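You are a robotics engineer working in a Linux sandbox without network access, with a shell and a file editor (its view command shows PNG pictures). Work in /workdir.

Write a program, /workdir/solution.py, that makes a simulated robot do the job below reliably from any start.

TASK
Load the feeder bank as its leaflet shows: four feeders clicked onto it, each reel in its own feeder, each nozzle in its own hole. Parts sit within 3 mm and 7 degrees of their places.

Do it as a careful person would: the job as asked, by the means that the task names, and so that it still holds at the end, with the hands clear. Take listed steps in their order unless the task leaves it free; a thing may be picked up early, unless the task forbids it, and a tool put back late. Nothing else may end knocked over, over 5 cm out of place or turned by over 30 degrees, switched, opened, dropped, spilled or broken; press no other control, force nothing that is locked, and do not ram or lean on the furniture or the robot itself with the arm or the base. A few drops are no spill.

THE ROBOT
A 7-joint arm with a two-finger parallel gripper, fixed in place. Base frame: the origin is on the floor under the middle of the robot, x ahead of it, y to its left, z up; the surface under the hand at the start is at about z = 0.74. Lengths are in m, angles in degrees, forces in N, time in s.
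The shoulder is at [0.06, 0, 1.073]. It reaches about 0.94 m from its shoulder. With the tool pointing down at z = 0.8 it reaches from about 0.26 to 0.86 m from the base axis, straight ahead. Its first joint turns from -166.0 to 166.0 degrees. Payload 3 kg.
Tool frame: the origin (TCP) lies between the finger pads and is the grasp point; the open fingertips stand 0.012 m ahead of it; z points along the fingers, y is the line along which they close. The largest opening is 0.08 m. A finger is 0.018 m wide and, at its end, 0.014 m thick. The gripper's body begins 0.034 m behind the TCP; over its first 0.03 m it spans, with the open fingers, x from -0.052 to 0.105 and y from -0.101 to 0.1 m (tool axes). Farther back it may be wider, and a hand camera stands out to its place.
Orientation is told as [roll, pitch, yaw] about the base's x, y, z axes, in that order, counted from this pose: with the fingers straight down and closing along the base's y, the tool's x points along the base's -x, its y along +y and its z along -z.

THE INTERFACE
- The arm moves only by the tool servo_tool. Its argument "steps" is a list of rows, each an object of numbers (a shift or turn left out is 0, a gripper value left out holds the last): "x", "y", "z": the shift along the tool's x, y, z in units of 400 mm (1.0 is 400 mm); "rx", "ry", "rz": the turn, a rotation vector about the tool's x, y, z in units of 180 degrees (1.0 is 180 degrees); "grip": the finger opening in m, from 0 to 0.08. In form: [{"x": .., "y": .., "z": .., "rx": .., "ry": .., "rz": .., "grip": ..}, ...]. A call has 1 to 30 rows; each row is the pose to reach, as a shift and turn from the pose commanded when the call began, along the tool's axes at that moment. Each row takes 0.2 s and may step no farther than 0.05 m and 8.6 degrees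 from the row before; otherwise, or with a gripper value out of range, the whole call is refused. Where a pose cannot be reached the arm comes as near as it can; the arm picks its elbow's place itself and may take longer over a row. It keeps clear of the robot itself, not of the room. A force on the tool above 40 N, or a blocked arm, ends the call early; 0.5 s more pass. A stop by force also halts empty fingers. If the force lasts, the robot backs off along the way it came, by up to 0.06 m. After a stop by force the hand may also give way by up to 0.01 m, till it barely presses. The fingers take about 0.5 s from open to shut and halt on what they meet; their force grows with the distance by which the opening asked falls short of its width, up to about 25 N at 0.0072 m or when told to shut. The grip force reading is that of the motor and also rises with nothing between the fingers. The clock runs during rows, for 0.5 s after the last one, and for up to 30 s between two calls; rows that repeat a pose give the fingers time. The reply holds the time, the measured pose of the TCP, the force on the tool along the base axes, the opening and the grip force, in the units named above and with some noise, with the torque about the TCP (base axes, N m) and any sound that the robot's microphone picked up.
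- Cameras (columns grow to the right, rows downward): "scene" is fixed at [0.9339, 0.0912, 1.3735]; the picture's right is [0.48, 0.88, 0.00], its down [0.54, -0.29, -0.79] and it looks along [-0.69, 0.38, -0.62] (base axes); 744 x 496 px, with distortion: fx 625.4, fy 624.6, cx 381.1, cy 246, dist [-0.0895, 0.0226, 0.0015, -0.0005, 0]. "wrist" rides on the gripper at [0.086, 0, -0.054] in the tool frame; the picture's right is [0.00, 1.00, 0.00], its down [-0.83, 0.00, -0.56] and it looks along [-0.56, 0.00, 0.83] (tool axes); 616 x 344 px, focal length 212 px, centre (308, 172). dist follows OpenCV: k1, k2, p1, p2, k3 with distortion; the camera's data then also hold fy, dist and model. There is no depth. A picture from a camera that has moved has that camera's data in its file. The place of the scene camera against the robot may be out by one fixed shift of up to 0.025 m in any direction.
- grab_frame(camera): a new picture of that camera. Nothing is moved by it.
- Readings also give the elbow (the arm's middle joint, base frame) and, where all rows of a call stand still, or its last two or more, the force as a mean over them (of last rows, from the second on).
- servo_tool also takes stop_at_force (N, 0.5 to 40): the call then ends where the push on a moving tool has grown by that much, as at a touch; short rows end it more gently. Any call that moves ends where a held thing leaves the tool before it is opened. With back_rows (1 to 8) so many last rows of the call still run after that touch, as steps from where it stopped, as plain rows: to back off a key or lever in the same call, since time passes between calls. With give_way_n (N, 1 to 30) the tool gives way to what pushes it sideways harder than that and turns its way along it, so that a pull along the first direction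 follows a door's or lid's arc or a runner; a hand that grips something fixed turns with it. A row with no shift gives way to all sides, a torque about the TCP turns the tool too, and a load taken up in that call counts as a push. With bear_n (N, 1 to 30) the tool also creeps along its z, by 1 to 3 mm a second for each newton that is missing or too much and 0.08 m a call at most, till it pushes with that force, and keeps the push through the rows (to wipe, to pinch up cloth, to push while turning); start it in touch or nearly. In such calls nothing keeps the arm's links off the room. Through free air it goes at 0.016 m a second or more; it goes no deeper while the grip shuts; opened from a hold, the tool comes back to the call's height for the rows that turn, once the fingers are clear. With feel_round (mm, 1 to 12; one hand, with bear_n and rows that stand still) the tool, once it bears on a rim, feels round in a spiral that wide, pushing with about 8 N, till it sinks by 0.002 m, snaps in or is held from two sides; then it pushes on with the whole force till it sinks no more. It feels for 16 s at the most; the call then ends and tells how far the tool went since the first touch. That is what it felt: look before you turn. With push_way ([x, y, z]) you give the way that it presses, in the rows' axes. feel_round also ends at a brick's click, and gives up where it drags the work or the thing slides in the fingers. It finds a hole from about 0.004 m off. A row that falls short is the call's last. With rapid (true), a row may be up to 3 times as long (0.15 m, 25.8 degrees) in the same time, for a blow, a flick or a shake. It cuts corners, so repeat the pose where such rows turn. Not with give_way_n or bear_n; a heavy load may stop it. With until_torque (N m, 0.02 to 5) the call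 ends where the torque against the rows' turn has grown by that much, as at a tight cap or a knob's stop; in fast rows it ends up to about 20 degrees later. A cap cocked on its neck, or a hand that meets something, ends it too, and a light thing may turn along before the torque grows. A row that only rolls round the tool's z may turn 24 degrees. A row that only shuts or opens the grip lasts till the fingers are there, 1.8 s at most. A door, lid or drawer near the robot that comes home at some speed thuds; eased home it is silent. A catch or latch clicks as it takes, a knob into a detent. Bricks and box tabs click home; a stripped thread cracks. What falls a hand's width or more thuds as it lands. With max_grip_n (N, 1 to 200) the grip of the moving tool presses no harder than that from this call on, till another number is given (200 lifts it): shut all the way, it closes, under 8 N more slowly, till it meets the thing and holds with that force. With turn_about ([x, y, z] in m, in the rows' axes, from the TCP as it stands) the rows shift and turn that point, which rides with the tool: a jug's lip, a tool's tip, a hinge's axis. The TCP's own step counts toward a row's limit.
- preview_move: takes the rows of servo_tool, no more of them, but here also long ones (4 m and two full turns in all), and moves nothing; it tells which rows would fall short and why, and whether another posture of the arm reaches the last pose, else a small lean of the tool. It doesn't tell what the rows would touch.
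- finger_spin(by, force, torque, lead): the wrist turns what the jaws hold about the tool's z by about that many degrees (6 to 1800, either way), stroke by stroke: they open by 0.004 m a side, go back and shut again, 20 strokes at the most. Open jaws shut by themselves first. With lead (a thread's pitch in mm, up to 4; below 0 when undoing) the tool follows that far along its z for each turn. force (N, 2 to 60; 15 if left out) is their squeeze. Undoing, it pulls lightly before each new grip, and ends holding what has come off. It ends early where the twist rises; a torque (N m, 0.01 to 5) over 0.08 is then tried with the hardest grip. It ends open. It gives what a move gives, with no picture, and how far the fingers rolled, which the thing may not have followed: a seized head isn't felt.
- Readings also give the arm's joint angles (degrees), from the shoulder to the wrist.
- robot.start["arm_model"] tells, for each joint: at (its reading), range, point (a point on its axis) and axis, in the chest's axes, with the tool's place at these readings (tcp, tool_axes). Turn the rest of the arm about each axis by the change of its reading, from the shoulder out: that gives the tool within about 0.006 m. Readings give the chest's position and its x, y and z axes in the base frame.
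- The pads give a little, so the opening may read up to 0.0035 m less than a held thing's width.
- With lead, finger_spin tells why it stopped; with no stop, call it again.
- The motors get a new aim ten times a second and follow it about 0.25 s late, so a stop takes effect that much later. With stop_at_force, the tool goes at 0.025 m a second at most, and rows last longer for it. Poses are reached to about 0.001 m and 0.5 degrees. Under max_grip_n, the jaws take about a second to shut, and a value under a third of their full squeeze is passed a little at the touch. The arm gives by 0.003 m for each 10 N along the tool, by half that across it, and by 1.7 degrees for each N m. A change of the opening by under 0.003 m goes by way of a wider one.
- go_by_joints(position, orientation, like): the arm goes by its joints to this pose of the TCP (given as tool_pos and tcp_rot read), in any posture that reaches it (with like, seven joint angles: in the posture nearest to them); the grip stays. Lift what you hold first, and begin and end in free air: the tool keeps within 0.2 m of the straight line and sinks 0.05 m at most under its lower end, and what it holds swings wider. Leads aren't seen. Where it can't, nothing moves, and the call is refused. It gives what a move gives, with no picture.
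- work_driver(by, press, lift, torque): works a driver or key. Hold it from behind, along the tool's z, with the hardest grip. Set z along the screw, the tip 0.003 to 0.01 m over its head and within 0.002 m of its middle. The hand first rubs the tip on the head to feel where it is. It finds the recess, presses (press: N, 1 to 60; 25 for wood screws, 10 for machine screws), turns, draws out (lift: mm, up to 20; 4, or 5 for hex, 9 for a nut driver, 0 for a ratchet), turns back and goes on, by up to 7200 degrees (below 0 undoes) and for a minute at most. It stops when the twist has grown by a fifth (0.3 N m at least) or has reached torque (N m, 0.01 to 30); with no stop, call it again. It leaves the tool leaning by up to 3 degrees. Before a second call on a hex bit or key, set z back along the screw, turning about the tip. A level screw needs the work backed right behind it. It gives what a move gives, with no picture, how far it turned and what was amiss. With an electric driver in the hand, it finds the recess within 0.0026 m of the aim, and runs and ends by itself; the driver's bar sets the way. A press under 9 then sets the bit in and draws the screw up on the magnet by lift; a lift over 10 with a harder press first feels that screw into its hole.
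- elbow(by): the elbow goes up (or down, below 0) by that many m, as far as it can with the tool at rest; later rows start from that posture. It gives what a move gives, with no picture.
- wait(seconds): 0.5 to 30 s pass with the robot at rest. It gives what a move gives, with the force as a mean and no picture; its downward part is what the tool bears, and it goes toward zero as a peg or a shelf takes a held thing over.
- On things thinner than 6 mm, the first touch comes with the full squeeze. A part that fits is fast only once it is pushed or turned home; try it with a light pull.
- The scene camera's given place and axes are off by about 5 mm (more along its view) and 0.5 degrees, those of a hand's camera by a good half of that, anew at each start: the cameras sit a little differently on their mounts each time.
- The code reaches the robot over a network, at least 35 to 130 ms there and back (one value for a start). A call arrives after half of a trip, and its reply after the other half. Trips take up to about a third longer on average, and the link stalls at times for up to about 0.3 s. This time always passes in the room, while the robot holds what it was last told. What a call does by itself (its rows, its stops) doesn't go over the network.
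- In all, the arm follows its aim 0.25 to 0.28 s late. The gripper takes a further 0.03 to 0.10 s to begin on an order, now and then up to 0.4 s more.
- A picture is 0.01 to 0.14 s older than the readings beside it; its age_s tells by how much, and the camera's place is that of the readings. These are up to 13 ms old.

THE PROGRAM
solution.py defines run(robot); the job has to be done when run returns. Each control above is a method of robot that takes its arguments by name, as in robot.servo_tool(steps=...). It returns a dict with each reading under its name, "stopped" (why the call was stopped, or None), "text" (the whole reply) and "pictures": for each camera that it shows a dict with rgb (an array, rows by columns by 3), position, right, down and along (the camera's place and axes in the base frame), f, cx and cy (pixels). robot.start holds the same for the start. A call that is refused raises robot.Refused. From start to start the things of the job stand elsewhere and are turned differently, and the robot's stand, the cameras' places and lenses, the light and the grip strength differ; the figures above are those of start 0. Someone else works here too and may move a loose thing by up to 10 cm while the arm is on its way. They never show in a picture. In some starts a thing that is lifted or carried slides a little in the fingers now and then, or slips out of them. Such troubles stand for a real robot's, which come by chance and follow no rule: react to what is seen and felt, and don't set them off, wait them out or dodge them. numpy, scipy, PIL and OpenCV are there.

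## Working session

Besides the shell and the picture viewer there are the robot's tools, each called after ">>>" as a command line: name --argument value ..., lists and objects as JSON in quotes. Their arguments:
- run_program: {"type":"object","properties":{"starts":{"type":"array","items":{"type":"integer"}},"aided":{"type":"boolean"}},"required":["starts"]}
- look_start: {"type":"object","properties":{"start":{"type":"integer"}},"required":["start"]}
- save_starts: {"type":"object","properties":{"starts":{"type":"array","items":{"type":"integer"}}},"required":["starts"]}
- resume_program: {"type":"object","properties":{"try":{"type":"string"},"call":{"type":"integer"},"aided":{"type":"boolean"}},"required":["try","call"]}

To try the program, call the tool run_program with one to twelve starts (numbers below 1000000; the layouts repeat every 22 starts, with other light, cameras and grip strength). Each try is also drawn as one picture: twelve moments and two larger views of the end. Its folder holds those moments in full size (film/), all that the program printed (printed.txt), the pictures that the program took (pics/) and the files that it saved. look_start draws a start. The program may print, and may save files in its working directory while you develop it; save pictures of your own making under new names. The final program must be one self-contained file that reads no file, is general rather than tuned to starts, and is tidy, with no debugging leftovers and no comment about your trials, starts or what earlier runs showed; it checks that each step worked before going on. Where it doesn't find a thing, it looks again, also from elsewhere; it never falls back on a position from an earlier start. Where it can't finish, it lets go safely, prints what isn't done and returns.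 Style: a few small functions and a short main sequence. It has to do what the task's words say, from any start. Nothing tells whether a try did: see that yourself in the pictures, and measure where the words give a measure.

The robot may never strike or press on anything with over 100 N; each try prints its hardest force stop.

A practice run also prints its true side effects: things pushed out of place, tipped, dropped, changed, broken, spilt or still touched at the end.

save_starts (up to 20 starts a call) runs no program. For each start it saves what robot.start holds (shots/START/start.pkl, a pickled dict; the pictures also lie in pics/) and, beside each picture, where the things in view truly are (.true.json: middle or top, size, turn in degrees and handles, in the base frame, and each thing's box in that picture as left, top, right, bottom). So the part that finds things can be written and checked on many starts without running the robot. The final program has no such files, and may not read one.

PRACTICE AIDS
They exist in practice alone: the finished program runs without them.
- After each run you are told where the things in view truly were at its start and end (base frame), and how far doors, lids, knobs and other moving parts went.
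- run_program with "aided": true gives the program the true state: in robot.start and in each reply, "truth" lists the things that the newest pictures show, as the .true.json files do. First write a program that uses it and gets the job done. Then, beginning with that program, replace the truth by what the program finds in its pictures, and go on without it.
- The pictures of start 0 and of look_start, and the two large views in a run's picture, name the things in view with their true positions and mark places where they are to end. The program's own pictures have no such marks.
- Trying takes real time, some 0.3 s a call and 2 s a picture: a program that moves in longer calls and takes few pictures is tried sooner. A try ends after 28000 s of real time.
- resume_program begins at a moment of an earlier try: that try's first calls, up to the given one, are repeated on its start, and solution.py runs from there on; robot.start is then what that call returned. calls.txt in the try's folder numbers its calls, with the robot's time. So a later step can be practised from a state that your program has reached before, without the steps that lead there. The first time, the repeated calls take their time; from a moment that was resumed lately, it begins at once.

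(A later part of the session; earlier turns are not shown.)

```bash
cd /workdir; for s in 44; do cat runs/019_start$s/log.txt | cut -c1-220; done
```

```text
   4    4.2    fit bank  0.89/172 [2.8 1.3 -5.2] [-0.0 -0.0 0.2] TRUE[1.4 -5.8 5.2] yaw0.0 tilt0
  34   52.3 mount [90.2 -2.2 -59.8] [-26.73 -26.75 87.21] bank [365.2 506.9 761.7] yaw0.0 up[0.00 0.00 1.00] 0.92
  55  106.2 SURVEY 15 views; missing [] cpu126 leal:0.62 banb:0.92 rees:0.58 whir:0.75 blur:0.63 yelr:0.72 redr:0.62 gren:0.68 oran:0.86 fees:0.57 feef:0.50 feef:0.47 feef:0.46 feef:0.45
  55  106.2 ASIDE orange nozzle cost 2.7 w8 g[0 0 34] lean 1/0 to [475 347 740] cpu133
  62  145.7    fit orange nozzle  0.58/29 [-0.1 -0.1 0.0] [-0.0 0.0 -0.0] TRUE[0.4 -0.6 -0.2] yaw79.0 tilt0
  78  162.6    fit orange nozzle hand 0.43/13 [-0.1 0.3 -0.3] [0.7 0.0 -0.0] TRUE[0.1 0.6 0.3] yaw-71.0 tilt1
  89  174.2    . servo [475.3 346.7 774.5] F [-0.6 1.0 0.4] w 0.0077 [] stopped in row 14: the force on the tool changed by as much as was asked; the commanded pose now lies on the r 
  96  179.5    fit orange nozzle  0.60/29 [-0.4 -0.3 0.0] [0.0 0.0 -0.0] TRUE[0.1 0.8 -0.0] yaw-71.0 tilt0
  96  179.5 MOUNT feeder cost 0.9 w18 g[0 -5 41] lean 0/0 to [347 520 762] cpu134
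 102  187.2    fit feeder  0.53/272 [-0.4 -0.0 0.1] [0.0 0.0 0.6] TRUE[-0.7 -0.6 0.2] yaw-1.0 tilt0
 115  199.9    fit feeder hand 0.63/118 [0.3 -0.3 -0.7] [-0.1 0.1 0.1] TRUE[-0.5 -0.6 0.2] yaw0.0 tilt0
 116  201.0    fit bank  0.89/132 [0.4 0.2 -0.2] [-0.0 0.0 0.0] TRUE[-0.6 -0.0 0.5] yaw0.0 tilt0
 123  208.8    . servo [347.2 515.4 803.3] F [0.0 1.0 0.7] w 0.0178 ['heard: snap'] stopped in row 12: the force on the tool changed by as much as was asked; the commanded pose now lies on the r 
 130  214.5    fit feeder  0.56/275 [0.0 0.5 0.1] [-0.0 0.0 0.0] TRUE[-0.2 -0.3 0.3] yaw0.0 tilt0
 130  214.5 MOUNT feeder cost 1.3 w18 g[0 -5 41] lean 0/0 to [383 520 762] cpu137
 133  218.9    fit feeder  0.50/275 [-0.5 0.0 0.1] [0.0 0.0 0.5] TRUE[-0.6 -0.6 0.2] yaw-1.0 tilt0
 148  233.6    fit feeder hand 0.60/112 [0.2 0.5 0.2] [0.5 0.1 0.1] TRUE[-0.0 -1.0 -0.2] yaw0.0 tilt1
 149  234.7    fit bank  0.87/115 [0.6 -0.1 -0.1] [-0.0 -0.0 0.0] TRUE[-0.8 0.3 0.5] yaw0.0 tilt0
 157  243.6    . servo [383.4 515.0 802.7] F [-0.7 -0.4 0.4] w 0.0179 ['heard: snap'] stopped in row 12: the force on the tool changed by as much as was asked; the commanded pose now lies on the r 
 159  245.8    . servo [383.3 515.1 802.8] F [0.7 -0.2 -0.3] w 0.0218 ['heard: pop']  
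 164  249.1    fit feeder  0.57/275 [-0.0 0.4 0.1] [0.0 0.0 0.0] TRUE[-0.2 -0.2 0.3] yaw0.0 tilt0
 164  249.1 SECURE clicks 1 done [0, 1]
 170  257.4    . servo [382.7 480.3 820.5] F [1.0 -0.5 0.7] w 0.0001 [] stopped in row 13: the force on the tool changed by as much as was asked; the commanded pose now lies on the r 
 179  267.6    . servo [347.0 480.3 820.5] F [-0.7 0.3 0.6] w 0.0001 ['heard: snap'] stopped in row 14: the force on the tool changed by as much as was asked; the commanded pose now lies on the r 
 182  270.2 MOUNT feeder cost 0.4 w18 g[0 -5 41] lean 0/0 to [311 520 762] cpu138
 185  273.1    fit feeder  0.55/274 [-0.5 0.2 0.1] [0.0 0.0 0.5] TRUE[-0.7 -0.2 0.3] yaw-1.0 tilt0
 200  289.2    fit feeder hand 0.65/113 [0.1 0.5 -0.0] [0.7 0.1 0.0] TRUE[0.4 -0.5 0.3] yaw0.0 tilt0
 201  290.2    fit bank  0.79/82 [-0.4 0.3 -0.0] [-0.0 0.0 0.3] TRUE[0.2 -0.2 0.4] yaw0.0 tilt0
 208  298.1    . servo [310.7 515.1 802.7] F [-0.5 -0.5 1.3] w 0.0177 ['heard: snap'] stopped in row 12: the force on the tool changed by as much as was asked; the commanded pose now lies on the r 
 210  300.3    . servo [310.8 515.1 802.6] F [1.0 -1.0 0.5] w 0.0218 ['heard: pop']  
 215  303.6    fit feeder  0.59/273 [-0.1 0.2 0.1] [0.0 0.0 -0.1] TRUE[-0.1 -1.0 0.3] yaw0.0 tilt0
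 215  303.6 SECURE clicks 2 done [0, 1, 2]
 221  311.5    . servo [311.4 479.3 820.2] F [-0.4 -1.2 1.6] w 0.0 [] stopped in row 13: the force on the tool changed by as much as was asked; the commanded pose now lies on the r 
 230  321.3    . servo [347.3 479.4 820.3] F [-1.0 -2.1 1.9] w 0.0 ['heard: snap'] stopped in row 12: the force on the tool changed by as much as was asked; the commanded pose now lies on the r 
 233  323.9 MOUNT feeder cost 3.2 w18 g[0 -45 41] lean 0/0 to [419 520 762] cpu142
 236  329.2    fit feeder  0.55/278 [-0.6 -0.0 0.0] [0.0 0.0 0.5] TRUE[-0.7 -1.0 0.3] yaw-1.0 tilt0
 252  345.5    fit feeder hand 0.46/63 [0.1 -1.8 -1.4] [-1.5 0.0 0.1] TRUE[-1.0 -0.5 -0.6] yaw0.0 tilt2
 253  346.5    fit bank  0.72/85 [0.3 -0.0 -0.0] [0.0 0.0 0.1] TRUE[-0.5 0.1 0.4] yaw0.0 tilt0
 261  354.6    . servo [419.1 474.6 803.4] F [-0.3 1.0 -1.3] w 0.0178 ['heard: snap'] stopped in row 9: the force on the tool changed by as much as was asked; the commanded pose now lies on the ro 
 263  356.5    . servo [418.9 474.8 802.2] F [0.6 -0.1 -0.6] w 0.0221 ['heard: pop']  
 268  359.8    fit feeder  0.58/277 [-0.1 -0.2 0.1] [-0.0 0.0 0.2] TRUE[-0.1 -0.6 0.2] yaw0.0 tilt0
 268  359.8 SECURE clicks 3 done [0, 1, 2, 3]
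 274  367.9    . servo [419.0 479.8 820.5] F [0.2 -0.6 1.5] w 0.0 [] stopped in row 14: the force on the tool changed by as much as was asked; the commanded pose now lies on the r 
 283  378.0    . servo [383.1 480.2 820.2] F [-0.5 -0.6 2.6] w 0.0 ['heard: snap'] stopped in row 13: the force on the tool changed by as much as was asked; the commanded pose now lies on the r 
 286  380.6 MOUNT white reel cost 0.1 w11 g[0 0 41] lean 0/0 to [347 541 824] cpu143
 289  383.6    fit white reel  0.66/63 [0.3 0.7 0.0] [-0.0 0.0 0.2] TRUE[-0.4 0.2 -0.0] yaw8.0 tilt1
 305  398.8    fit bank  0.50/20 [-0.2 -0.2 0.0] [-0.0 -0.0 -0.2] TRUE[-0.0 -0.7 0.4] yaw0.0 tilt0
 315  409.3    . servo [346.6 540.9 865.2] F [0.0 0.2 -0.1] w 0.0109 [] stopped in row 14: the force on the tool changed by as much as was asked; the commanded pose now lies on the r 
 322  414.5    fit white reel  0.42/60 [0.2 -0.9 0.0] [-0.0 -0.0 -0.4] TRUE[-0.3 -0.3 0.3] yaw0.0 tilt3
 322  414.5 MOUNT blue reel cost 0.3 w11 g[0 0 41] lean 0/0 to [311 541 824] cpu144
 325  418.2    fit blue reel  0.54/63 [1.5 0.4 0.0] [-0.0 -0.0 0.3] TRUE[-0.6 0.2 -0.1] yaw8.0 tilt1
 344  437.9    fit bank  0.57/25 [-0.3 0.2 -0.0] [-0.0 -0.0 -0.2] TRUE[0.1 -1.1 0.4] yaw0.0 tilt0
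 354  448.9    . servo [310.8 541.7 865.4] F [0.4 0.6 0.7] w 0.0111 [] stopped in row 16: the force on the tool changed by as much as was asked; the commanded pose now lies on the r 
 361  454.2    fit blue reel  0.50/60 [-0.0 -0.5 0.0] [-0.0 0.0 -0.3] TRUE[-0.1 -0.7 0.3] yaw0.0 tilt3
 361  454.2 MOUNT yellow reel cost 0.1 w11 g[0 0 41] lean 0/0 to [419 541 824] cpu146
 364  458.1    fit yellow reel  0.66/62 [0.9 -1.5 0.0] [-0.0 0.0 0.1] TRUE[0.0 1.6 -0.1] yaw8.0 tilt1
 379  473.1    fit bank  0.51/20 [-0.1 -0.4 0.0] [-0.0 0.0 -0.0] TRUE[-0.1 -0.5 0.4] yaw0.0 tilt0
 389  484.0    . servo [419.0 540.7 864.9] F [0.5 -0.1 1.1] w 0.011 [] stopped in row 16: the force on the tool changed by as much as was asked; the commanded pose now lies on the r 
 396  489.2    fit yellow reel  0.65/60 [0.3 -2.1 -0.0] [-0.0 0.0 -0.3] TRUE[-0.4 0.9 0.3] yaw0.0 tilt5
 396  489.2 MOUNT red reel cost 0.4 w11 g[0 0 41] lean 0/0 to [383 541 824] cpu147
 400  493.6    fit red reel  0.50/63 [1.6 -0.1 0.0] [-0.0 0.0 0.8] TRUE[0.1 0.1 0.0] yaw8.0 tilt1
 418  511.4    fit bank  0.45/16 [-0.0 0.5 -0.0] [-0.0 0.0 0.2] TRUE[-0.2 -1.3 0.4] yaw0.0 tilt0
 428  522.2    . servo [383.5 541.4 865.3] F [0.1 -0.3 0.6] w 0.0109 [] stopped in row 14: the force on the tool changed by as much as was asked; the commanded pose now lies on the r 
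 435  527.2    fit red reel  0.67/60 [0.6 -2.8 0.0] [-0.0 -0.0 -0.1] TRUE[-0.7 1.6 0.3] yaw0.0 tilt3
 435  527.2 MOUNT green nozzle cost 1.4 w8 g[3 -1 36] lean 20/20 to [341 428 751] cpu149
 440  533.0    fit green nozzle  0.54/32 [-0.1 0.5 -0.0] [0.0 0.0 -0.0] TRUE[0.6 -0.2 -0.2] yaw84.0 tilt0
 454  546.9    fit green nozzle hand 0.43/17 [1.1 -0.2 0.2] [-0.1 -0.3 -0.0] TRUE[-0.9 0.2 -0.7] yaw99.0 tilt1
 455  547.8    fit bank  0.77/74 [-0.3 0.3 0.0] [-0.0 0.0 0.1] TRUE[0.1 -1.2 0.3] yaw0.0 tilt0
 462  554.8    . servo [340.8 424.5 788.7] F [-0.9 -0.9 0.7] w 0.0076 [] stopped in row 6: the force on the tool changed by as much as was asked; the commanded pose now lies on the ro 
 469  560.2    fit green nozzle  0.53/27 [-1.0 0.3 0.0] [0.0 -0.0 0.0] TRUE[1.8 -0.7 0.5] yaw99.0 tilt0
 469  560.2 MOUNT orange nozzle cost 0.8 w8 g[0 0 34] lean 0/0 to [389 428 752] cpu152
 474  566.6    fit orange nozzle  0.52/30 [0.4 0.5 0.0] [0.0 0.0 -0.0] TRUE[-0.3 0.3 -0.0] yaw-71.0 tilt0
 485  578.9    . go_by [388.8 428.0 870.4] F [0.5 -0.2 -0.2] w 0.0001 ['heard: thud'] the held thing left the tool; the commanded pose is now the measured one 
 485  578.9 TROUBLE mount the orange nozzle is not between the fingers ['mount', 'bring', 'travel', 'jump', 'note']
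 485  578.9 LET GO None
 507  606.5 SURVEY 6 views; missing [] cpu179 banb:0.76 leal:0.73 fees:0.62 rees:0.63 feef:0.48 feef:0.47 feef:0.46 feef:0.44 whir:0.55 blur:0.67 yelr:0.65 redr:0.58 gren:0.46 oran:0.70
 507  606.5 ASIDE orange nozzle cost 8.8 w16 g[-0 9 14] lean 41/41 to [191 557 753] cpu184
 513  644.2    fit orange nozzle  0.42/32 [-0.2 -0.1 -0.4] [0.0 -0.9 0.3] TRUE[-0.2 0.2 -0.7] yaw163.0 tilt90
 518  648.7 TROUBLE set_aside a pose is out of reach ['set_aside', 'pick', 'enter', 'creep', 'jump']
 518  648.7 LET GO None
 520  652.7 TROUBLE survey the hand cannot be raised ['survey', 'look_from', 'travel', 'raised']
 520  652.7 LET GO None
 522  656.6 TROUBLE survey the hand cannot be raised ['survey', 'look_from', 'travel', 'raised']
 522  656.6 LET GO None
 524  660.6 TROUBLE survey the way is blocked ['survey', 'look_from', 'travel']
 524  660.6 LET GO None
 526  664.4 TROUBLE survey the way is blocked ['survey', 'look_from', 'travel']
 526  664.4 LET GO None
 528  668.3 TROUBLE survey the way is blocked ['survey', 'look_from', 'travel']
 528  668.3 LET GO None
 529  671.2 END cpu185
```

```bash
cd /workdir; for s in 45 46; do cat runs/019_start$s/log.txt | cut -c1-200; done
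```

```text
   5    3.8    fit bank  0.90/172 [1.1 -0.2 2.1] [-0.0 0.1 -1.3] TRUE[3.0 -0.4 -2.1] yaw-42.0 tilt0
  35   53.9 mount [86.9 -1.1 -52.5] [-26.95 -27.15 86.85] bank [612.4 143.2 761.7] yaw-42.5 up[0.00 0.00 1.00] 0.90
  35   53.9 SURVEY 9 views; missing [] cpu84 leal:0.61 banb:0.90 fees:0.67 rees:0.67 feef:0.54 feef:0.50 feef:0.78 feef:0.76 whir:0.66 blur:0.68 yelr:0.73 redr:0.76 gren:0.75 oran:0.83
  35   53.9 ASIDE feeder cost 3.9 w45 g[-8 -36 22] lean 30/60 to [621 -126 816] cpu97
  41   91.7    fit feeder  0.72/207 [-0.1 0.2 0.2] [-0.4 -0.0 -0.0] TRUE[-0.4 -0.5 0.6] yaw-117.0 tilt90
  57  109.6    fit feeder hand 0.37/95 [-0.2 1.0 -0.2] [0.1 -0.0 0.7] TRUE[0.8 -1.1 1.0] yaw121.0 tilt89
  68  121.4    . servo [606.0 -143.7 852.5] F [0.8 0.1 0.8] w 0.046 [] stopped in row 15: the force on the tool changed by as much as was asked; the commanded pose now lies on the r 
  75  126.9    fit feeder  0.46/182 [0.7 -0.0 0.9] [-0.0 0.6 -0.0] TRUE[-1.5 -0.0 0.5] yaw121.0 tilt90
  75  126.9 MOUNT feeder cost 1.0 w18 g[0 -5 45] lean 75/15 to [608 165 762] cpu99
  85  140.8    fit feeder  0.43/303 [-1.3 -0.1 0.5] [0.0 -1.3 0.0] TRUE[0.3 0.0 -0.0] yaw121.0 tilt90
 102  160.1    fit feeder hand 0.65/124 [0.1 0.4 -1.4] [-0.1 -0.0 -0.0] TRUE[-0.5 0.3 0.6] yaw-43.0 tilt1
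 103  161.2    fit bank  0.67/86 [0.0 -0.5 -0.1] [0.0 0.0 0.1] TRUE[-0.2 0.1 0.4] yaw-42.0 tilt0
 110  166.9    . go_by [604.1 160.8 814.0] F [-1.8 -1.2 4.3] w 0.0176 []  
 111  169.7    . servo [604.1 161.1 807.6] F [0.5 0.6 0.3] w 0.0176 ['heard: snap'] stopped in row 11: the force on the tool changed by as much as was asked; the commanded pose now lies on the r 
 112  170.4    . servo [604.1 161.1 807.6] F [-5.0 -3.5 3.8] w 0.0176 []  
 118  175.9    fit feeder  0.70/271 [-0.0 -0.1 0.1] [-0.0 0.0 -0.1] TRUE[0.1 0.2 0.2] yaw-43.0 tilt0
 118  175.9 ASIDE feeder cost 6.9 w45 g[-12 35 22] lean 16/15 to [613 -118 749] cpu110
 124  192.5    fit feeder  0.62/175 [-0.1 0.6 0.2] [-0.1 -0.0 0.0] TRUE[-1.0 -0.4 0.2] yaw-143.0 tilt90
 133  201.0 TROUBLE set_aside the fingers have not closed on the feeder ['set_aside', 'pick']
 133  201.0 LET GO None
 158  230.9 SURVEY 6 views; missing [] cpu137 banb:0.84 leal:0.61 fees:0.78 rees:0.75 feef:0.55 feef:0.52 feef:0.48 feef:0.74 whir:0.62 blur:0.76 yelr:0.75 redr:0.70 gren:0.74 oran:0.81
 158  230.9 ASIDE feeder cost 6.7 w45 g[-8 62 22] lean 18/18 to [471 -6 749] cpu151
 164  268.8    fit feeder  0.59/155 [0.1 -0.6 -0.1] [-0.8 -0.0 0.0] TRUE[-0.7 -0.4 0.9] yaw-143.0 tilt90
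 173  278.2 TROUBLE set_aside the fingers have not closed on the feeder ['set_aside', 'pick']
 173  278.2 LET GO None
 198  308.6 SURVEY 6 views; missing [] cpu178 banb:0.85 leal:0.70 fees:0.79 rees:0.74 feef:0.55 feef:0.54 feef:0.50 feef:0.74 whir:0.64 blur:0.75 yelr:0.70 redr:0.68 gren:0.74 oran:0.82
 198  308.6 ASIDE feeder cost 6.9 w45 g[-12 35 22] lean 15/15 to [502 24 749] cpu191
 203  344.5    fit feeder  0.67/215 [0.0 -1.3 -0.1] [-0.8 -0.0 -0.0] TRUE[-1.0 0.5 0.9] yaw-143.0 tilt90
 212  353.4 TROUBLE set_aside the fingers have not closed on the feeder ['set_aside', 'pick']
 212  353.4 LET GO None
 213  356.2 END cpu191
   6    5.2    fit bank  0.87/172 [-1.3 1.3 4.4] [-0.1 0.0 -1.8] TRUE[6.6 -1.1 -4.4] yaw178.0 tilt0
  36   54.1 mount [90.9 2.9 -54.6] [-26.63 -27.09 86.89] bank [380.2 504.2 762.0] yaw-181.7 up[-0.00 -0.00 1.00] 0.87
  36   54.1 SURVEY 9 views; missing [] cpu86 leal:0.61 banb:0.87 fees:0.53 rees:0.55 feef:0.46 feef:0.45 feef:0.40 feef:0.75 whir:0.64 blur:0.54 yelr:0.68 redr:0.63 gren:0.68 oran:0.73
  36   54.1 ASIDE green nozzle cost 2.7 w8 g[0 0 34] lean 3/0 to [400 344 740] cpu92
  40   87.8    fit green nozzle  0.43/30 [-0.1 -0.3 -0.0] [-0.0 -0.0 0.0] TRUE[-0.1 0.5 -0.8] yaw18.0 tilt0
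  56  105.2    fit green nozzle hand 0.38/11 [-0.0 0.5 -0.5] [1.1 -0.0 0.0] TRUE[-0.5 0.7 -0.1] yaw153.0 tilt2
  67  116.5    . servo [400.8 344.4 774.8] F [-0.3 0.5 0.5] w 0.0077 [] stopped in row 13: the force on the tool changed by as much as was asked; the commanded pose now lies on the r 
  74  121.8    fit green nozzle  0.54/29 [-0.1 1.2 0.0] [0.0 0.0 0.0] TRUE[-0.4 0.8 -0.0] yaw153.0 tilt0
  74  121.8 ASIDE orange nozzle cost 7.0 w8 g[-2 2 36] lean 21/20 to [340 344 740] cpu103
  84  145.5    fit orange nozzle  0.65/30 [0.1 -0.4 -0.0] [0.0 -0.0 0.0] TRUE[-0.6 0.7 0.4] yaw-74.0 tilt0
 102  165.1    fit orange nozzle hand 0.50/17 [0.9 -0.9 -0.3] [0.2 0.2 0.0] TRUE[-1.3 2.1 1.2] yaw31.0 tilt1
 113  176.8    . servo [341.3 340.4 775.6] F [0.2 -0.5 0.7] w 0.0083 [] stopped in row 15: the force on the tool changed by as much as was asked; the commanded pose now lies on the r 
 120  182.1    fit orange nozzle  0.63/31 [-0.1 -0.7 0.0] [0.0 -0.0 0.0] TRUE[-0.5 2.0 -0.0] yaw31.0 tilt0
 120  182.1 ASIDE feeder cost 6.1 w45 g[-8 -36 22] lean 30/60 to [201 415 816] cpu115
 128  202.5    fit feeder  0.77/207 [-0.0 -0.1 0.3] [-0.1 -0.0 -0.0] TRUE[-0.2 -0.2 0.8] yaw-64.0 tilt90
 143  219.4    fit feeder hand 0.35/103 [-0.6 0.7 -0.3] [0.1 -0.0 -2.7] TRUE[0.2 -1.6 0.4] yaw-120.0 tilt89
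 154  231.1    . servo [225.5 411.5 851.7] F [-0.2 0.7 0.3] w 0.0458 [] stopped in row 15: the force on the tool changed by as much as was asked; the commanded pose now lies on the r 
 161  236.5    fit feeder  0.40/185 [1.8 0.1 0.6] [-0.0 0.8 -0.0] TRUE[-3.4 -0.1 0.3] yaw-120.0 tilt90
 161  236.5 MOUNT feeder cost 2.9 w18 g[0 -25 41] lean 60/30 to [398 491 762] cpu119
 173  253.5    fit feeder  0.42/271 [-2.6 -0.0 0.2] [0.0 -0.8 0.0] TRUE[-0.5 -0.1 0.1] yaw-120.0 tilt90
 192  275.8    fit feeder hand 0.43/39 [-0.1 0.0 -0.1] [0.4 -0.0 -0.0] TRUE[0.0 0.8 -0.2] yaw178.0 tilt0
 193  276.9    fit bank  0.80/100 [-0.3 0.0 -0.3] [0.0 0.0 0.1] TRUE[0.5 0.2 0.3] yaw178.0 tilt0
 200  284.2    . servo [398.5 515.9 803.3] F [0.3 0.1 -2.7] w 0.0177 ['heard: snap'] stopped in row 8: the force on the tool changed by as much as was asked; the commanded pose now lies on the ro 
 207  290.3    fit feeder  0.61/273 [-0.4 -0.5 0.0] [0.0 -0.0 -0.2] TRUE[0.2 0.2 -0.0] yaw178.0 tilt0
 207  290.3 MOUNT feeder cost 0.8 w18 g[0 -5 41] lean 0/0 to [362 492 762] cpu121
 213  297.6    fit feeder  0.65/260 [-0.4 1.2 0.0] [0.0 0.0 -0.1] TRUE[-0.1 -1.3 -0.1] yaw-5.0 tilt0
 231  318.3    fit feeder hand 0.35/78 [0.1 -4.5 1.1] [0.6 0.0 -0.0] TRUE[0.2 3.4 -1.3] yaw178.0 tilt0
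 232  319.3    fit bank  0.82/81 [0.2 0.5 -0.1] [-0.0 -0.0 0.0] TRUE[0.0 -0.3 0.2] yaw178.0 tilt0
 238  324.1    . go_by [362.6 496.5 810.2] F [-1.3 -3.1 4.4] w 0.0179 []  
 239  325.9    . servo [363.2 497.0 810.5] F [-0.4 -1.8 2.6] w 0.0179 [] stopped in row 6: the force on the tool changed by as much as was asked; the commanded pose now lies on the ro 
 239  325.9 TROUBLE mount the feeder does not go in ['mount', 'insert']
 239  325.9 LET GO feeder
 249  337.9    fit feeder hand 0.52/82 [-0.1 -2.9 1.5] [-1.4 -0.0 -0.0] TRUE[0.1 1.2 -1.8] yaw-5.0 tilt1
 260  347.5    . servo [123.6 541.8 803.5] F [0.2 1.1 -2.0] w 0.0179 [] stopped in row 4: the force on the tool changed by as much as was asked; the commanded pose now lies on the ro 
 261  348.4    . servo [125.0 542.3 803.1] F [0.0 -0.1 -2.1] w 0.0179 [] stopped in row 2: the force on the tool changed by as much as was asked; the commanded pose now lies on the ro 
 293  385.0 SURVEY 6 views; missing [] cpu149 banb:0.80 leal:0.66 fees:0.71 rees:0.61 feef:0.46 feef:0.40 feef:0.40 feef:0.37 whir:0.65 blur:0.60 yelr:0.66 redr:0.55 gren:0.67 oran:0.75
 293  385.0 ASIDE green nozzle cost 2.6 w8 g[0 0 34] lean 1/0 to [220 374 740] cpu155
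 298  420.4    fit green nozzle  0.49/27 [-0.3 -0.2 -0.0] [-0.0 0.0 -0.0] TRUE[-0.4 0.4 -0.6] yaw153.0 tilt0
 313  436.1    fit green nozzle hand 0.41/12 [-0.4 0.4 -0.3] [0.7 0.7 -0.0] TRUE[-0.2 0.4 -0.3] yaw64.0 tilt0
 324  447.7    . servo [221.6 374.3 774.6] F [0.3 0.4 0.5] w 0.0079 [] stopped in row 14: the force on the tool changed by as much as was asked; the commanded pose now lies on the r 
 331  452.8    fit green nozzle  0.52/26 [-0.6 0.4 0.0] [-0.0 -0.0 0.1] TRUE[0.1 0.1 -0.0] yaw61.0 tilt0
 331  452.8 ASIDE orange nozzle cost 2.9 w8 g[0 0 34] lean 2/0 to [430 314 740] cpu164
 337  468.3    fit orange nozzle  0.55/26 [0.4 0.0 0.0] [0.0 0.0 -0.1] TRUE[-0.2 1.0 -0.3] yaw31.0 tilt0
 350  480.3    fit orange nozzle hand 0.40/15 [-0.2 -0.2 -1.3] [-0.5 0.9 -0.0] TRUE[0.3 0.6 0.0] yaw2.0 tilt2
 361  491.8    . servo [431.0 314.0 774.7] F [0.2 0.2 0.8] w 0.0081 [] stopped in row 14: the force on the tool changed by as much as was asked; the commanded pose now lies on the r 
 368  497.0    fit orange nozzle  0.05/26 [-0.8 1.0 0.0] [-0.0 -0.0 0.0] TRUE[-14.4 -21.2 -8.0] yaw91.0 tilt90
 368  497.0 TROUBLE set_aside the orange nozzle is not where it should be ['set_aside', 'confirm']
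 368  497.0 LET GO None
 392  526.1 SURVEY 6 views; missing [] cpu192 banb:0.80 leal:0.62 fees:0.71 rees:0.60 feef:0.45 feef:0.43 feef:0.38 feef:0.36 whir:0.67 blur:0.57 yelr:0.68 redr:0.59 gren:0.69 oran:0.65
 392  526.1 ASIDE green nozzle cost 2.3 w8 g[0 0 34] lean 1/0 to [370 344 740] cpu202
 400  567.4    fit green nozzle  0.49/26 [0.1 -0.2 0.0] [-0.0 -0.0 0.0] TRUE[-0.3 0.0 -0.1] yaw61.0 tilt0
 416  585.4    fit green nozzle hand 0.40/13 [0.5 0.6 -0.9] [2.3 -1.3 -0.0] TRUE[-0.4 -0.8 1.5] yaw-147.0 tilt0
 427  597.0    . servo [370.1 344.5 773.8] F [0.5 -0.3 -0.4] w 0.0078 [] stopped in row 15: the force on the tool changed by as much as was asked; the commanded pose now lies on the r 
 434  602.3    fit green nozzle  0.44/24 [0.2 -0.3 -0.0] [-0.0 -0.0 0.0] TRUE[0.2 -0.5 0.0] yaw-147.0 tilt0
 434  602.3 ASIDE orange nozzle cost 8.1 w16 g[-0 9 14] lean 42/41 to [296 344 753] cpu209
 443  619.1    fit orange nozzle  0.27/31 [0.3 0.2 0.6] [0.0 0.0 -0.0] TRUE[-0.4 -1.3 -0.5] yaw91.0 tilt90
 443  619.1 TROUBLE set_aside the orange nozzle is not where it should be ['set_aside', 'pick', 'confirm']
 443  619.1 LET GO None
 466  645.7 SURVEY 6 views; missing [] cpu229 banb:0.80 leal:0.63 fees:0.70 rees:0.61 feef:0.46 feef:0.42 feef:0.40 feef:0.38 whir:0.67 blur:0.58 yelr:0.66 redr:0.59 gren:0.64 oran:0.65
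 466  645.7 ASIDE green nozzle cost 2.4 w8 g[0 0 34] lean 1/0 to [220 374 740] cpu234
 474  680.2    fit green nozzle  0.53/24 [-0.1 0.6 -0.0] [0.0 -0.0 -0.0] TRUE[0.1 -0.5 -0.5] yaw-147.0 tilt0
 487  692.8    fit green nozzle hand 0.39/13 [-0.0 -0.0 -0.1] [-0.9 0.5 -0.0] TRUE[-0.4 -1.0 -0.8] yaw-84.0 tilt0
 498  704.2    . servo [220.0 374.6 775.3] F [-0.1 0.5 -0.1] w 0.0081 [] stopped in row 14: the force on the tool changed by as much as was asked; the commanded pose now lies on the r 
 505  709.5    fit green nozzle  0.47/26 [-0.4 -0.5 0.0] [0.0 0.0 0.0] TRUE[-0.3 -0.5 -0.0] yaw-84.0 tilt0
 505  709.5 ASIDE orange nozzle cost 8.6 w16 g[-0 9 14] lean 41/41 to [303 357 753] cpu241
 510  720.8    fit orange nozzle  0.27/31 [-0.7 -0.1 -0.2] [0.0 0.6 -0.2] TRUE[0.2 -1.0 0.5] yaw91.0 tilt90
 510  720.8 TROUBLE set_aside the orange nozzle is not where it should be ['set_aside', 'pick', 'confirm']
 510  720.8 LET GO None
 511  723.8 END cpu241
```

```bash
cd /workdir; cat > lg.sh <<'E'
# compact log: sh lg.sh RUN [pattern to drop]
sed -e 's/stopped in row \([0-9]*\): the force on the tool changed by as much as was asked.*/touch\1/' -e 's/ cpu[0-9]*$//' -e 's/  */ /g' runs/$1/log.txt | grep -v "${2:-XXXX}" | cut -c1-170
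E
sh lg.sh 019_start48 'fit bank\|reel\|nozzle'; echo; sh lg.sh 019_start49 'fit bank\|reel'
```

```text
 34 57.2 mount [84.6 0.4 -52.7] [-26.79 -27.03 87.07] bank [403.3 451.7 762.2] yaw-233.0 up[-0.00 -0.00 1.00] 0.95
 34 57.2 SURVEY 9 views; missing [] cpu66 leal:0.63 banb:0.95 fees:0.60 rees:0.61 feef:0.53 feef:0.52 feef:0.50 feef:0.47 whir:0.63 blur:0.53 yelr:0.71 redr:0.57 gren:0.7
 34 57.2 MOUNT feeder cost 0.9 w18 g[0 -5 41] lean 0/0 to [404 430 762]
 37 90.7 fit feeder 0.64/271 [-0.7 -0.1 0.1] [0.0 0.0 0.3] TRUE[0.2 -0.1 -0.2] yaw-43.0 tilt0
 42 95.5 . go_by [348.0 602.4 807.2] F [-1.6 -3.2 6.4] w 0.0198 [] 
 48 100.8 . go_by [347.6 603.1 807.3] F [1.5 -1.1 4.2] w 0.0198 [] 
 49 101.7 . go_by [347.6 603.2 807.2] F [-3.7 -6.9 15.1] w 0.0198 [] 
 69 124.1 fit feeder hand 0.65/107 [-0.0 -0.6 -0.2] [-0.3 0.0 -0.1] TRUE[0.1 1.0 -0.3] yaw127.0 tilt0
 77 133.3 . servo [407.4 432.5 803.3] F [-0.6 -0.5 -2.1] w 0.0176 [] touch9
 78 134.2 . servo [407.6 432.6 803.2] F [-1.6 -0.8 2.2] w 0.0177 ['heard: snap'] 
 84 138.9 fit feeder 0.71/271 [-0.2 -0.2 0.1] [0.0 0.0 -0.1] TRUE[-0.3 0.3 -0.3] yaw127.0 tilt0
 84 138.9 MOUNT feeder cost 1.3 w18 g[0 -5 41] lean 0/0 to [382 458 762]
 91 150.7 fit feeder 0.64/254 [-0.4 0.3 0.0] [0.0 0.0 -0.0] TRUE[0.1 -0.9 -0.2] yaw-43.0 tilt0
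 110 174.5 fit feeder hand 0.63/113 [-0.1 0.0 0.2] [0.4 -0.1 -0.0] TRUE[0.4 0.0 0.1] yaw127.0 tilt0
 119 184.5 . servo [385.9 461.1 803.1] F [0.3 0.5 -2.7] w 0.0179 ['heard: snap'] touch9
 121 186.8 . servo [385.9 461.1 803.1] F [-1.4 -0.6 1.1] w 0.0216 ['heard: pop'] 
 126 190.3 fit feeder 0.73/272 [-0.2 0.0 0.1] [0.0 -0.0 0.1] TRUE[0.0 0.2 -0.2] yaw127.0 tilt0
 126 190.3 SECURE clicks 1 done [0, 1]
 132 199.4 . servo [414.0 482.3 820.5] F [-1.0 0.1 1.6] w 0.0 [] touch14
 141 210.4 . servo [435.5 454.2 821.1] F [-0.8 -0.7 1.3] w 0.0 [] touch14
 144 213.1 MOUNT feeder cost 1.3 w18 g[0 -5 41] lean 0/0 to [425 401 762]
 151 223.3 fit feeder 0.67/257 [-0.6 -0.1 0.1] [0.0 0.0 0.3] TRUE[0.2 0.2 -0.2] yaw-43.0 tilt0
 170 245.6 fit feeder hand 0.69/113 [-0.1 -0.4 -0.0] [-0.2 0.0 -0.1] TRUE[0.8 0.3 0.4] yaw127.0 tilt0
 178 255.3 . servo [429.4 403.3 803.2] F [0.2 -0.3 0.2] w 0.0178 ['heard: snap'] touch12
 185 261.5 fit feeder 0.71/272 [-0.3 0.2 0.1] [0.0 -0.0 -0.1] TRUE[0.7 -0.1 -0.3] yaw127.0 tilt0
 185 261.5 MOUNT feeder cost 0.4 w18 g[0 -5 41] lean 0/0 to [360 487 762]
 192 271.9 fit feeder 0.71/273 [-0.1 -0.2 0.1] [0.0 -0.0 0.5] TRUE[0.3 -0.4 -0.0] yaw-43.0 tilt0
 212 294.9 fit feeder hand 0.67/113 [-0.0 -0.3 0.3] [0.0 -0.0 -0.1] TRUE[0.4 0.7 -0.6] yaw127.0 tilt0
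 221 304.9 . servo [364.2 489.8 803.0] F [1.1 0.7 -2.8] w 0.0179 ['heard: snap'] touch10
 223 307.4 . servo [364.2 489.8 803.0] F [-0.2 0.3 0.3] w 0.0217 ['heard: pop'] 
 228 311.0 fit feeder 0.74/272 [-0.7 0.1 0.1] [0.0 0.0 -0.1] TRUE[0.9 0.2 -0.2] yaw127.0 tilt0
 228 311.0 SECURE clicks 3 done [0, 1, 2, 3]
 234 319.8 . servo [392.4 511.1 820.4] F [-0.6 0.2 1.5] w 0.0 [] touch14
 243 330.8 . servo [414.0 483.0 821.0] F [-0.6 0.1 1.5] w 0.0 [] touch13
 252 342.0 . servo [435.5 453.5 821.1] F [0.3 -0.7 2.7] w 0.0 [] touch13
 261 353.2 . servo [457.6 424.7 820.5] F [-0.3 -0.2 1.6] w 0.0 [] touch14
 297 393.1 . servo [386.1 416.3 866.2] F [-0.1 0.2 -1.2] w 0.0111 [] touch14
 333 429.6 . servo [408.0 388.3 865.6] F [-0.1 -0.3 -0.6] w 0.0109 [] touch14
 369 468.1 . servo [343.6 473.6 865.6] F [0.0 0.1 0.2] w 0.0106 [] touch15
 405 504.9 . servo [364.3 445.2 865.8] F [-0.1 -0.1 -1.1] w 0.011 ['heard: snap'] touch15
 412 510.8 SECURE clicks 5 done [0, 1, 2, 3, 4, 5, 6, 7]
 446 554.6 . servo [482.6 482.6 788.8] F [-0.3 -0.1 0.3] w 0.0078 [] touch6
 453 560.2 SECURE clicks 5 done [0, 1, 2, 3, 4, 5, 6, 7, 8]
 486 596.9 . servo [455.2 519.5 789.6] F [2.0 0.2 0.5] w 0.0081 [] touch7
 493 602.6 SECURE clicks 5 done [0, 1, 2, 3, 4, 5, 6, 7, 8, 9]
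 518 634.1 SURVEY 6 views; missing [] cpu119 banb:0.75 leal:0.65 fees:0.61 rees:0.62 feef:0.54 feef:0.52 feef:0.52 feef:0.46 whir:0.59 blur:0.68 yelr:0.68 redr:0.59 gren:
 518 634.1 SECURE clicks 5 done [0, 1, 2, 3, 4, 5, 6, 7, 8, 9]
 518 634.1 END

 34 57.6 mount [83.9 2.1 -52.0] [-26.94 -27.14 87.25] bank [461.0 489.7 761.9] yaw-1.6 up[-0.00 0.00 1.00] 0.88
 55 115.0 SURVEY 15 views; missing [] cpu99 leal:0.65 banb:0.88 fees:0.60 rees:0.62 feef:0.49 feef:0.44 feef:0.44 feef:0.69 whir:0.63 blur:0.61 yelr:0.72 redr:0.61 gren:0
 55 115.0 ASIDE feeder cost 5.0 w45 g[-12 -36 22] lean 19/72 to [391 322 816]
 61 148.6 fit feeder 0.64/182 [0.1 2.1 1.3] [1.1 -0.0 -0.0] TRUE[0.1 -0.2 0.1] yaw-56.0 tilt90
 72 161.2 . go_by [193.4 342.6 870.3] F [0.5 0.3 -0.9] w 0.0359 ['heard: thud'] 
 72 161.2 TROUBLE set_aside the feeder is not between the fingers ['set_aside', 'bring', 'travel', 'creep', 'jump', 'note']
 72 161.2 LET GO None
 73 162.3 . servo [193.1 342.1 873.5] F [0.5 0.2 1.1] w 0.0 [] stopped in row 3: the held thing left the tool; the commanded pose is now the measured one 
 112 243.4 SURVEY 12 views; missing [] cpu171 banb:0.84 leal:0.71 fees:0.72 rees:0.71 feef:0.48 feef:0.45 feef:0.43 feef:0.61 whir:0.64 blur:0.64 yelr:0.69 redr:0.56 gren
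 112 243.4 ASIDE feeder cost 6.9 w45 g[-11 -36 22] lean 7/85 to [473 299 816]
 119 272.1 fit feeder 0.63/177 [0.1 1.3 1.4] [2.2 -0.1 -0.2] TRUE[-0.6 0.4 -0.4] yaw17.0 tilt90
 134 290.3 fit feeder hand 0.41/97 [2.8 -1.3 -0.5] [0.0 -0.0 -4.0] TRUE[-3.8 1.5 -0.7] yaw86.0 tilt90
 145 302.9 . servo [450.2 288.6 852.6] F [0.9 -0.6 -1.2] w 0.0462 [] touch14
 152 308.8 fit feeder 0.43/160 [1.9 -0.0 -0.9] [-0.0 0.9 0.0] TRUE[-1.6 0.0 -0.3] yaw86.0 tilt90
 152 308.8 MOUNT feeder cost 1.7 w18 g[0 -5 41] lean 75/15 to [443 503 762]
 166 327.6 fit feeder 0.49/280 [-2.2 -0.1 0.2] [0.0 2.5 -0.0] TRUE[-0.2 0.1 -0.5] yaw86.0 tilt90
 183 347.6 fit feeder hand 0.68/124 [-0.1 0.1 -2.1] [-0.4 0.1 0.0] TRUE[-0.2 -0.1 1.3] yaw-2.0 tilt0
 191 358.1 . servo [442.9 497.5 803.9] F [-1.2 0.6 0.9] w 0.0181 ['heard: snap'] touch15
 198 364.9 fit feeder 0.68/272 [-0.3 -0.1 0.0] [-0.0 0.0 0.2] TRUE[-0.1 0.2 0.1] yaw-2.0 tilt0
 198 364.9 MOUNT feeder cost 1.7 w18 g[0 -5 41] lean 0/0 to [479 502 762]
 201 370.2 fit feeder 0.63/252 [-0.4 -0.2 0.0] [0.0 -0.0 0.2] TRUE[-0.4 -0.3 -0.2] yaw0.0 tilt0
 216 387.4 fit feeder hand 0.63/113 [0.0 0.2 -1.3] [-0.2 0.0 -0.0] TRUE[-0.3 -0.4 1.4] yaw-2.0 tilt1
 224 396.9 . servo [479.0 496.5 803.6] F [0.5 -0.4 -2.0] w 0.018 ['heard: snap'] touch9
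 226 398.9 . servo [478.9 496.4 801.3] F [-0.7 0.0 -0.6] w 0.0221 ['heard: pop'] 
 231 402.5 fit feeder 0.68/273 [-0.3 -0.0 0.1] [-0.0 -0.0 0.1] TRUE[0.0 0.2 0.0] yaw-2.0 tilt0
 231 402.5 SECURE clicks 1 done [0, 1]
 237 411.6 . servo [478.2 461.8 820.2] F [-0.5 0.4 0.2] w 0.0002 [] touch14
 246 422.2 . servo [442.0 463.2 820.4] F [-1.0 0.0 1.3] w 0.0002 [] touch12
 249 425.0 MOUNT feeder cost 1.3 w18 g[0 -5 41] lean 0/0 to [407 504 762]
 252 428.3 fit feeder 0.62/254 [-0.6 -0.2 0.1] [0.0 0.0 0.9] TRUE[0.0 -0.6 -0.0] yaw0.0 tilt0
 267 443.8 fit feeder hand 0.67/113 [0.0 -0.1 -1.1] [-0.3 -0.0 0.0] TRUE[-0.6 -0.6 0.7] yaw-1.0 tilt0
 276 454.2 . servo [407.3 498.7 803.3] F [-1.1 -0.5 1.4] w 0.0179 ['heard: snap'] touch11
 283 460.6 fit feeder 0.70/275 [0.8 0.1 0.1] [-0.0 -0.0 0.1] TRUE[-0.1 0.0 0.0] yaw-2.0 tilt0
 283 460.6 MOUNT feeder cost 3.2 w18 g[0 15 45] lean 15/15 to [515 501 762]
 286 465.2 fit feeder 0.71/255 [-0.2 0.1 0.1] [0.0 -0.0 0.6] TRUE[-0.5 0.4 -0.1] yaw0.0 tilt0
 300 479.9 fit feeder hand 0.74/122 [0.0 0.9 0.6] [1.0 0.0 0.0] TRUE[-0.7 -0.2 -1.0] yaw-1.0 tilt0
 309 490.0 . servo [516.7 515.3 807.6] F [2.9 -0.7 -3.0] w 0.0177 ['heard: snap'] touch9
 311 492.9 . servo [516.7 515.3 807.6] F [0.5 -0.2 0.2] w 0.022 ['heard: pop'] 
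 316 496.9 fit feeder 0.68/253 [0.5 0.4 0.1] [-0.0 -0.0 0.0] TRUE[0.2 -0.2 0.0] yaw-2.0 tilt0
 316 496.9 SECURE clicks 3 done [0, 1, 2, 3]
 322 506.4 . servo [514.7 460.4 820.4] F [-1.0 -1.2 1.2] w 0.0004 [] touch14
 331 517.3 . servo [478.0 462.3 820.2] F [-0.1 -1.5 2.0] w 0.0004 ['heard: snap'] touch14
 363 551.0 . servo [444.2 523.9 864.9] F [0.7 -1.1 -0.8] w 0.011 ['heard: snap'] touch15
 370 556.9 SECURE clicks 5 done [0, 1, 2, 3, 4]
 400 591.5 . servo [408.8 524.8 865.3] F [0.2 -0.4 0.4] w 0.0112 [] touch15
 407 597.5 SECURE clicks 5 done [0, 1, 2, 3, 4, 5]
 435 628.2 . servo [515.9 522.3 865.7] F [0.0 -0.3 0.2] w 0.0111 [] touch16
 442 633.9 SECURE clicks 5 done [0, 1, 2, 3, 4, 5, 6]
 473 669.1 . servo [480.1 523.5 865.1] F [-0.2 -0.9 0.6] w 0.0109 [] touch17
 480 674.9 SECURE clicks 5 done [0, 1, 2, 3, 4, 5, 6, 7]
 480 674.9 MOUNT green nozzle cost 0.8 w8 g[0 0 34] lean 1/0 to [435 411 752]
 485 682.2 fit green nozzle 0.52/29 [-0.5 0.0 0.0] [0.0 0.0 0.0] TRUE[0.1 0.2 0.4] yaw-151.0 tilt0
 500 698.3 fit green nozzle hand 0.27/15 [0.0 0.2 -0.7] [1.4 0.0 0.0] TRUE[0.1 -0.3 1.2] yaw164.0 tilt1
 508 706.9 . servo [435.3 411.3 785.9] F [1.4 0.3 1.0] w 0.0086 [] touch6
 515 712.6 fit green nozzle 0.51/27 [0.3 0.1 0.0] [-0.0 -0.0 -0.0] TRUE[-0.0 -0.2 0.4] yaw164.0 tilt0
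 515 712.6 SECURE clicks 5 done [0, 1, 2, 3, 4, 5, 6, 7, 8]
 515 712.6 TROUBLE fill no orange nozzle can be taken to its place ['fill']
 515 712.6 LET GO None
 537 745.5 SURVEY 6 views; missing [] cpu238 banb:0.75 leal:0.61 fees:0.60 rees:0.63 feef:0.54 feef:0.50 feef:0.49 feef:0.44 whir:0.55 blur:0.61 yelr:0.73 redr:0.59 gren:
 537 745.5 SECURE clicks 5 done [0, 1, 2, 3, 4, 5, 6, 7, 8]
 537 745.5 ASIDE orange nozzle cost 5.1 w8 g[-6 -1 37] lean 40/40 to [481 299 740]
 542 782.2 fit orange nozzle 0.65/28 [-0.6 -0.9 0.0] [-0.0 0.0 -0.0] TRUE[-0.8 0.5 0.7] yaw139.0 tilt0
 558 802.0 fit orange nozzle hand 0.16/4 [-0.0 -0.0 -0.1] [-0.3 1.2 0.0] TRUE[-0.0 0.0 0.9] yaw-101.0 tilt0
 569 814.7 . servo [485.2 295.4 775.9] F [-0.1 -0.1 0.1] w 0.0081 [] touch16
 576 820.5 fit orange nozzle 0.66/29 [0.5 0.1 0.0] [0.0 0.0 0.0] TRUE[-0.2 -0.2 -0.0] yaw-101.0 tilt0
 576 820.5 MOUNT orange nozzle cost 0.9 w8 g[0 0 34] lean 0/0 to [483 409 752]
 585 834.5 fit orange nozzle 0.61/29 [-0.6 -0.1 0.0] [0.0 -0.0 0.1] TRUE[0.4 -0.1 -0.0] yaw-101.0 tilt0
 600 852.0 fit orange nozzle hand 0.42/15 [0.1 -1.2 1.0] [0.7 0.0 0.0] TRUE[-0.4 2.0 -0.9] yaw140.0 tilt0
 609 861.2 . servo [483.4 409.6 786.1] F [-0.4 -1.1 -0.8] w 0.0078 [] touch6
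 616 867.1 fit orange nozzle 0.57/27 [0.2 -0.1 0.0] [0.0 0.0 0.1] TRUE[-0.4 0.8 0.4] yaw140.0 tilt0
 616 867.1 SECURE clicks 5 done [0, 1, 2, 3, 4, 5, 6, 7, 8, 9]
 639 895.2 SURVEY 6 views; missing [] cpu269 banb:0.72 leal:0.61 fees:0.61 rees:0.61 feef:0.53 feef:0.49 feef:0.48 feef:0.46 whir:0.55 blur:0.64 yelr:0.70 redr:0.57 gren:
 639 895.2 SECURE clicks 5 done [0, 1, 2, 3, 4, 5, 6, 7, 8, 9]
 639 895.2 END
```

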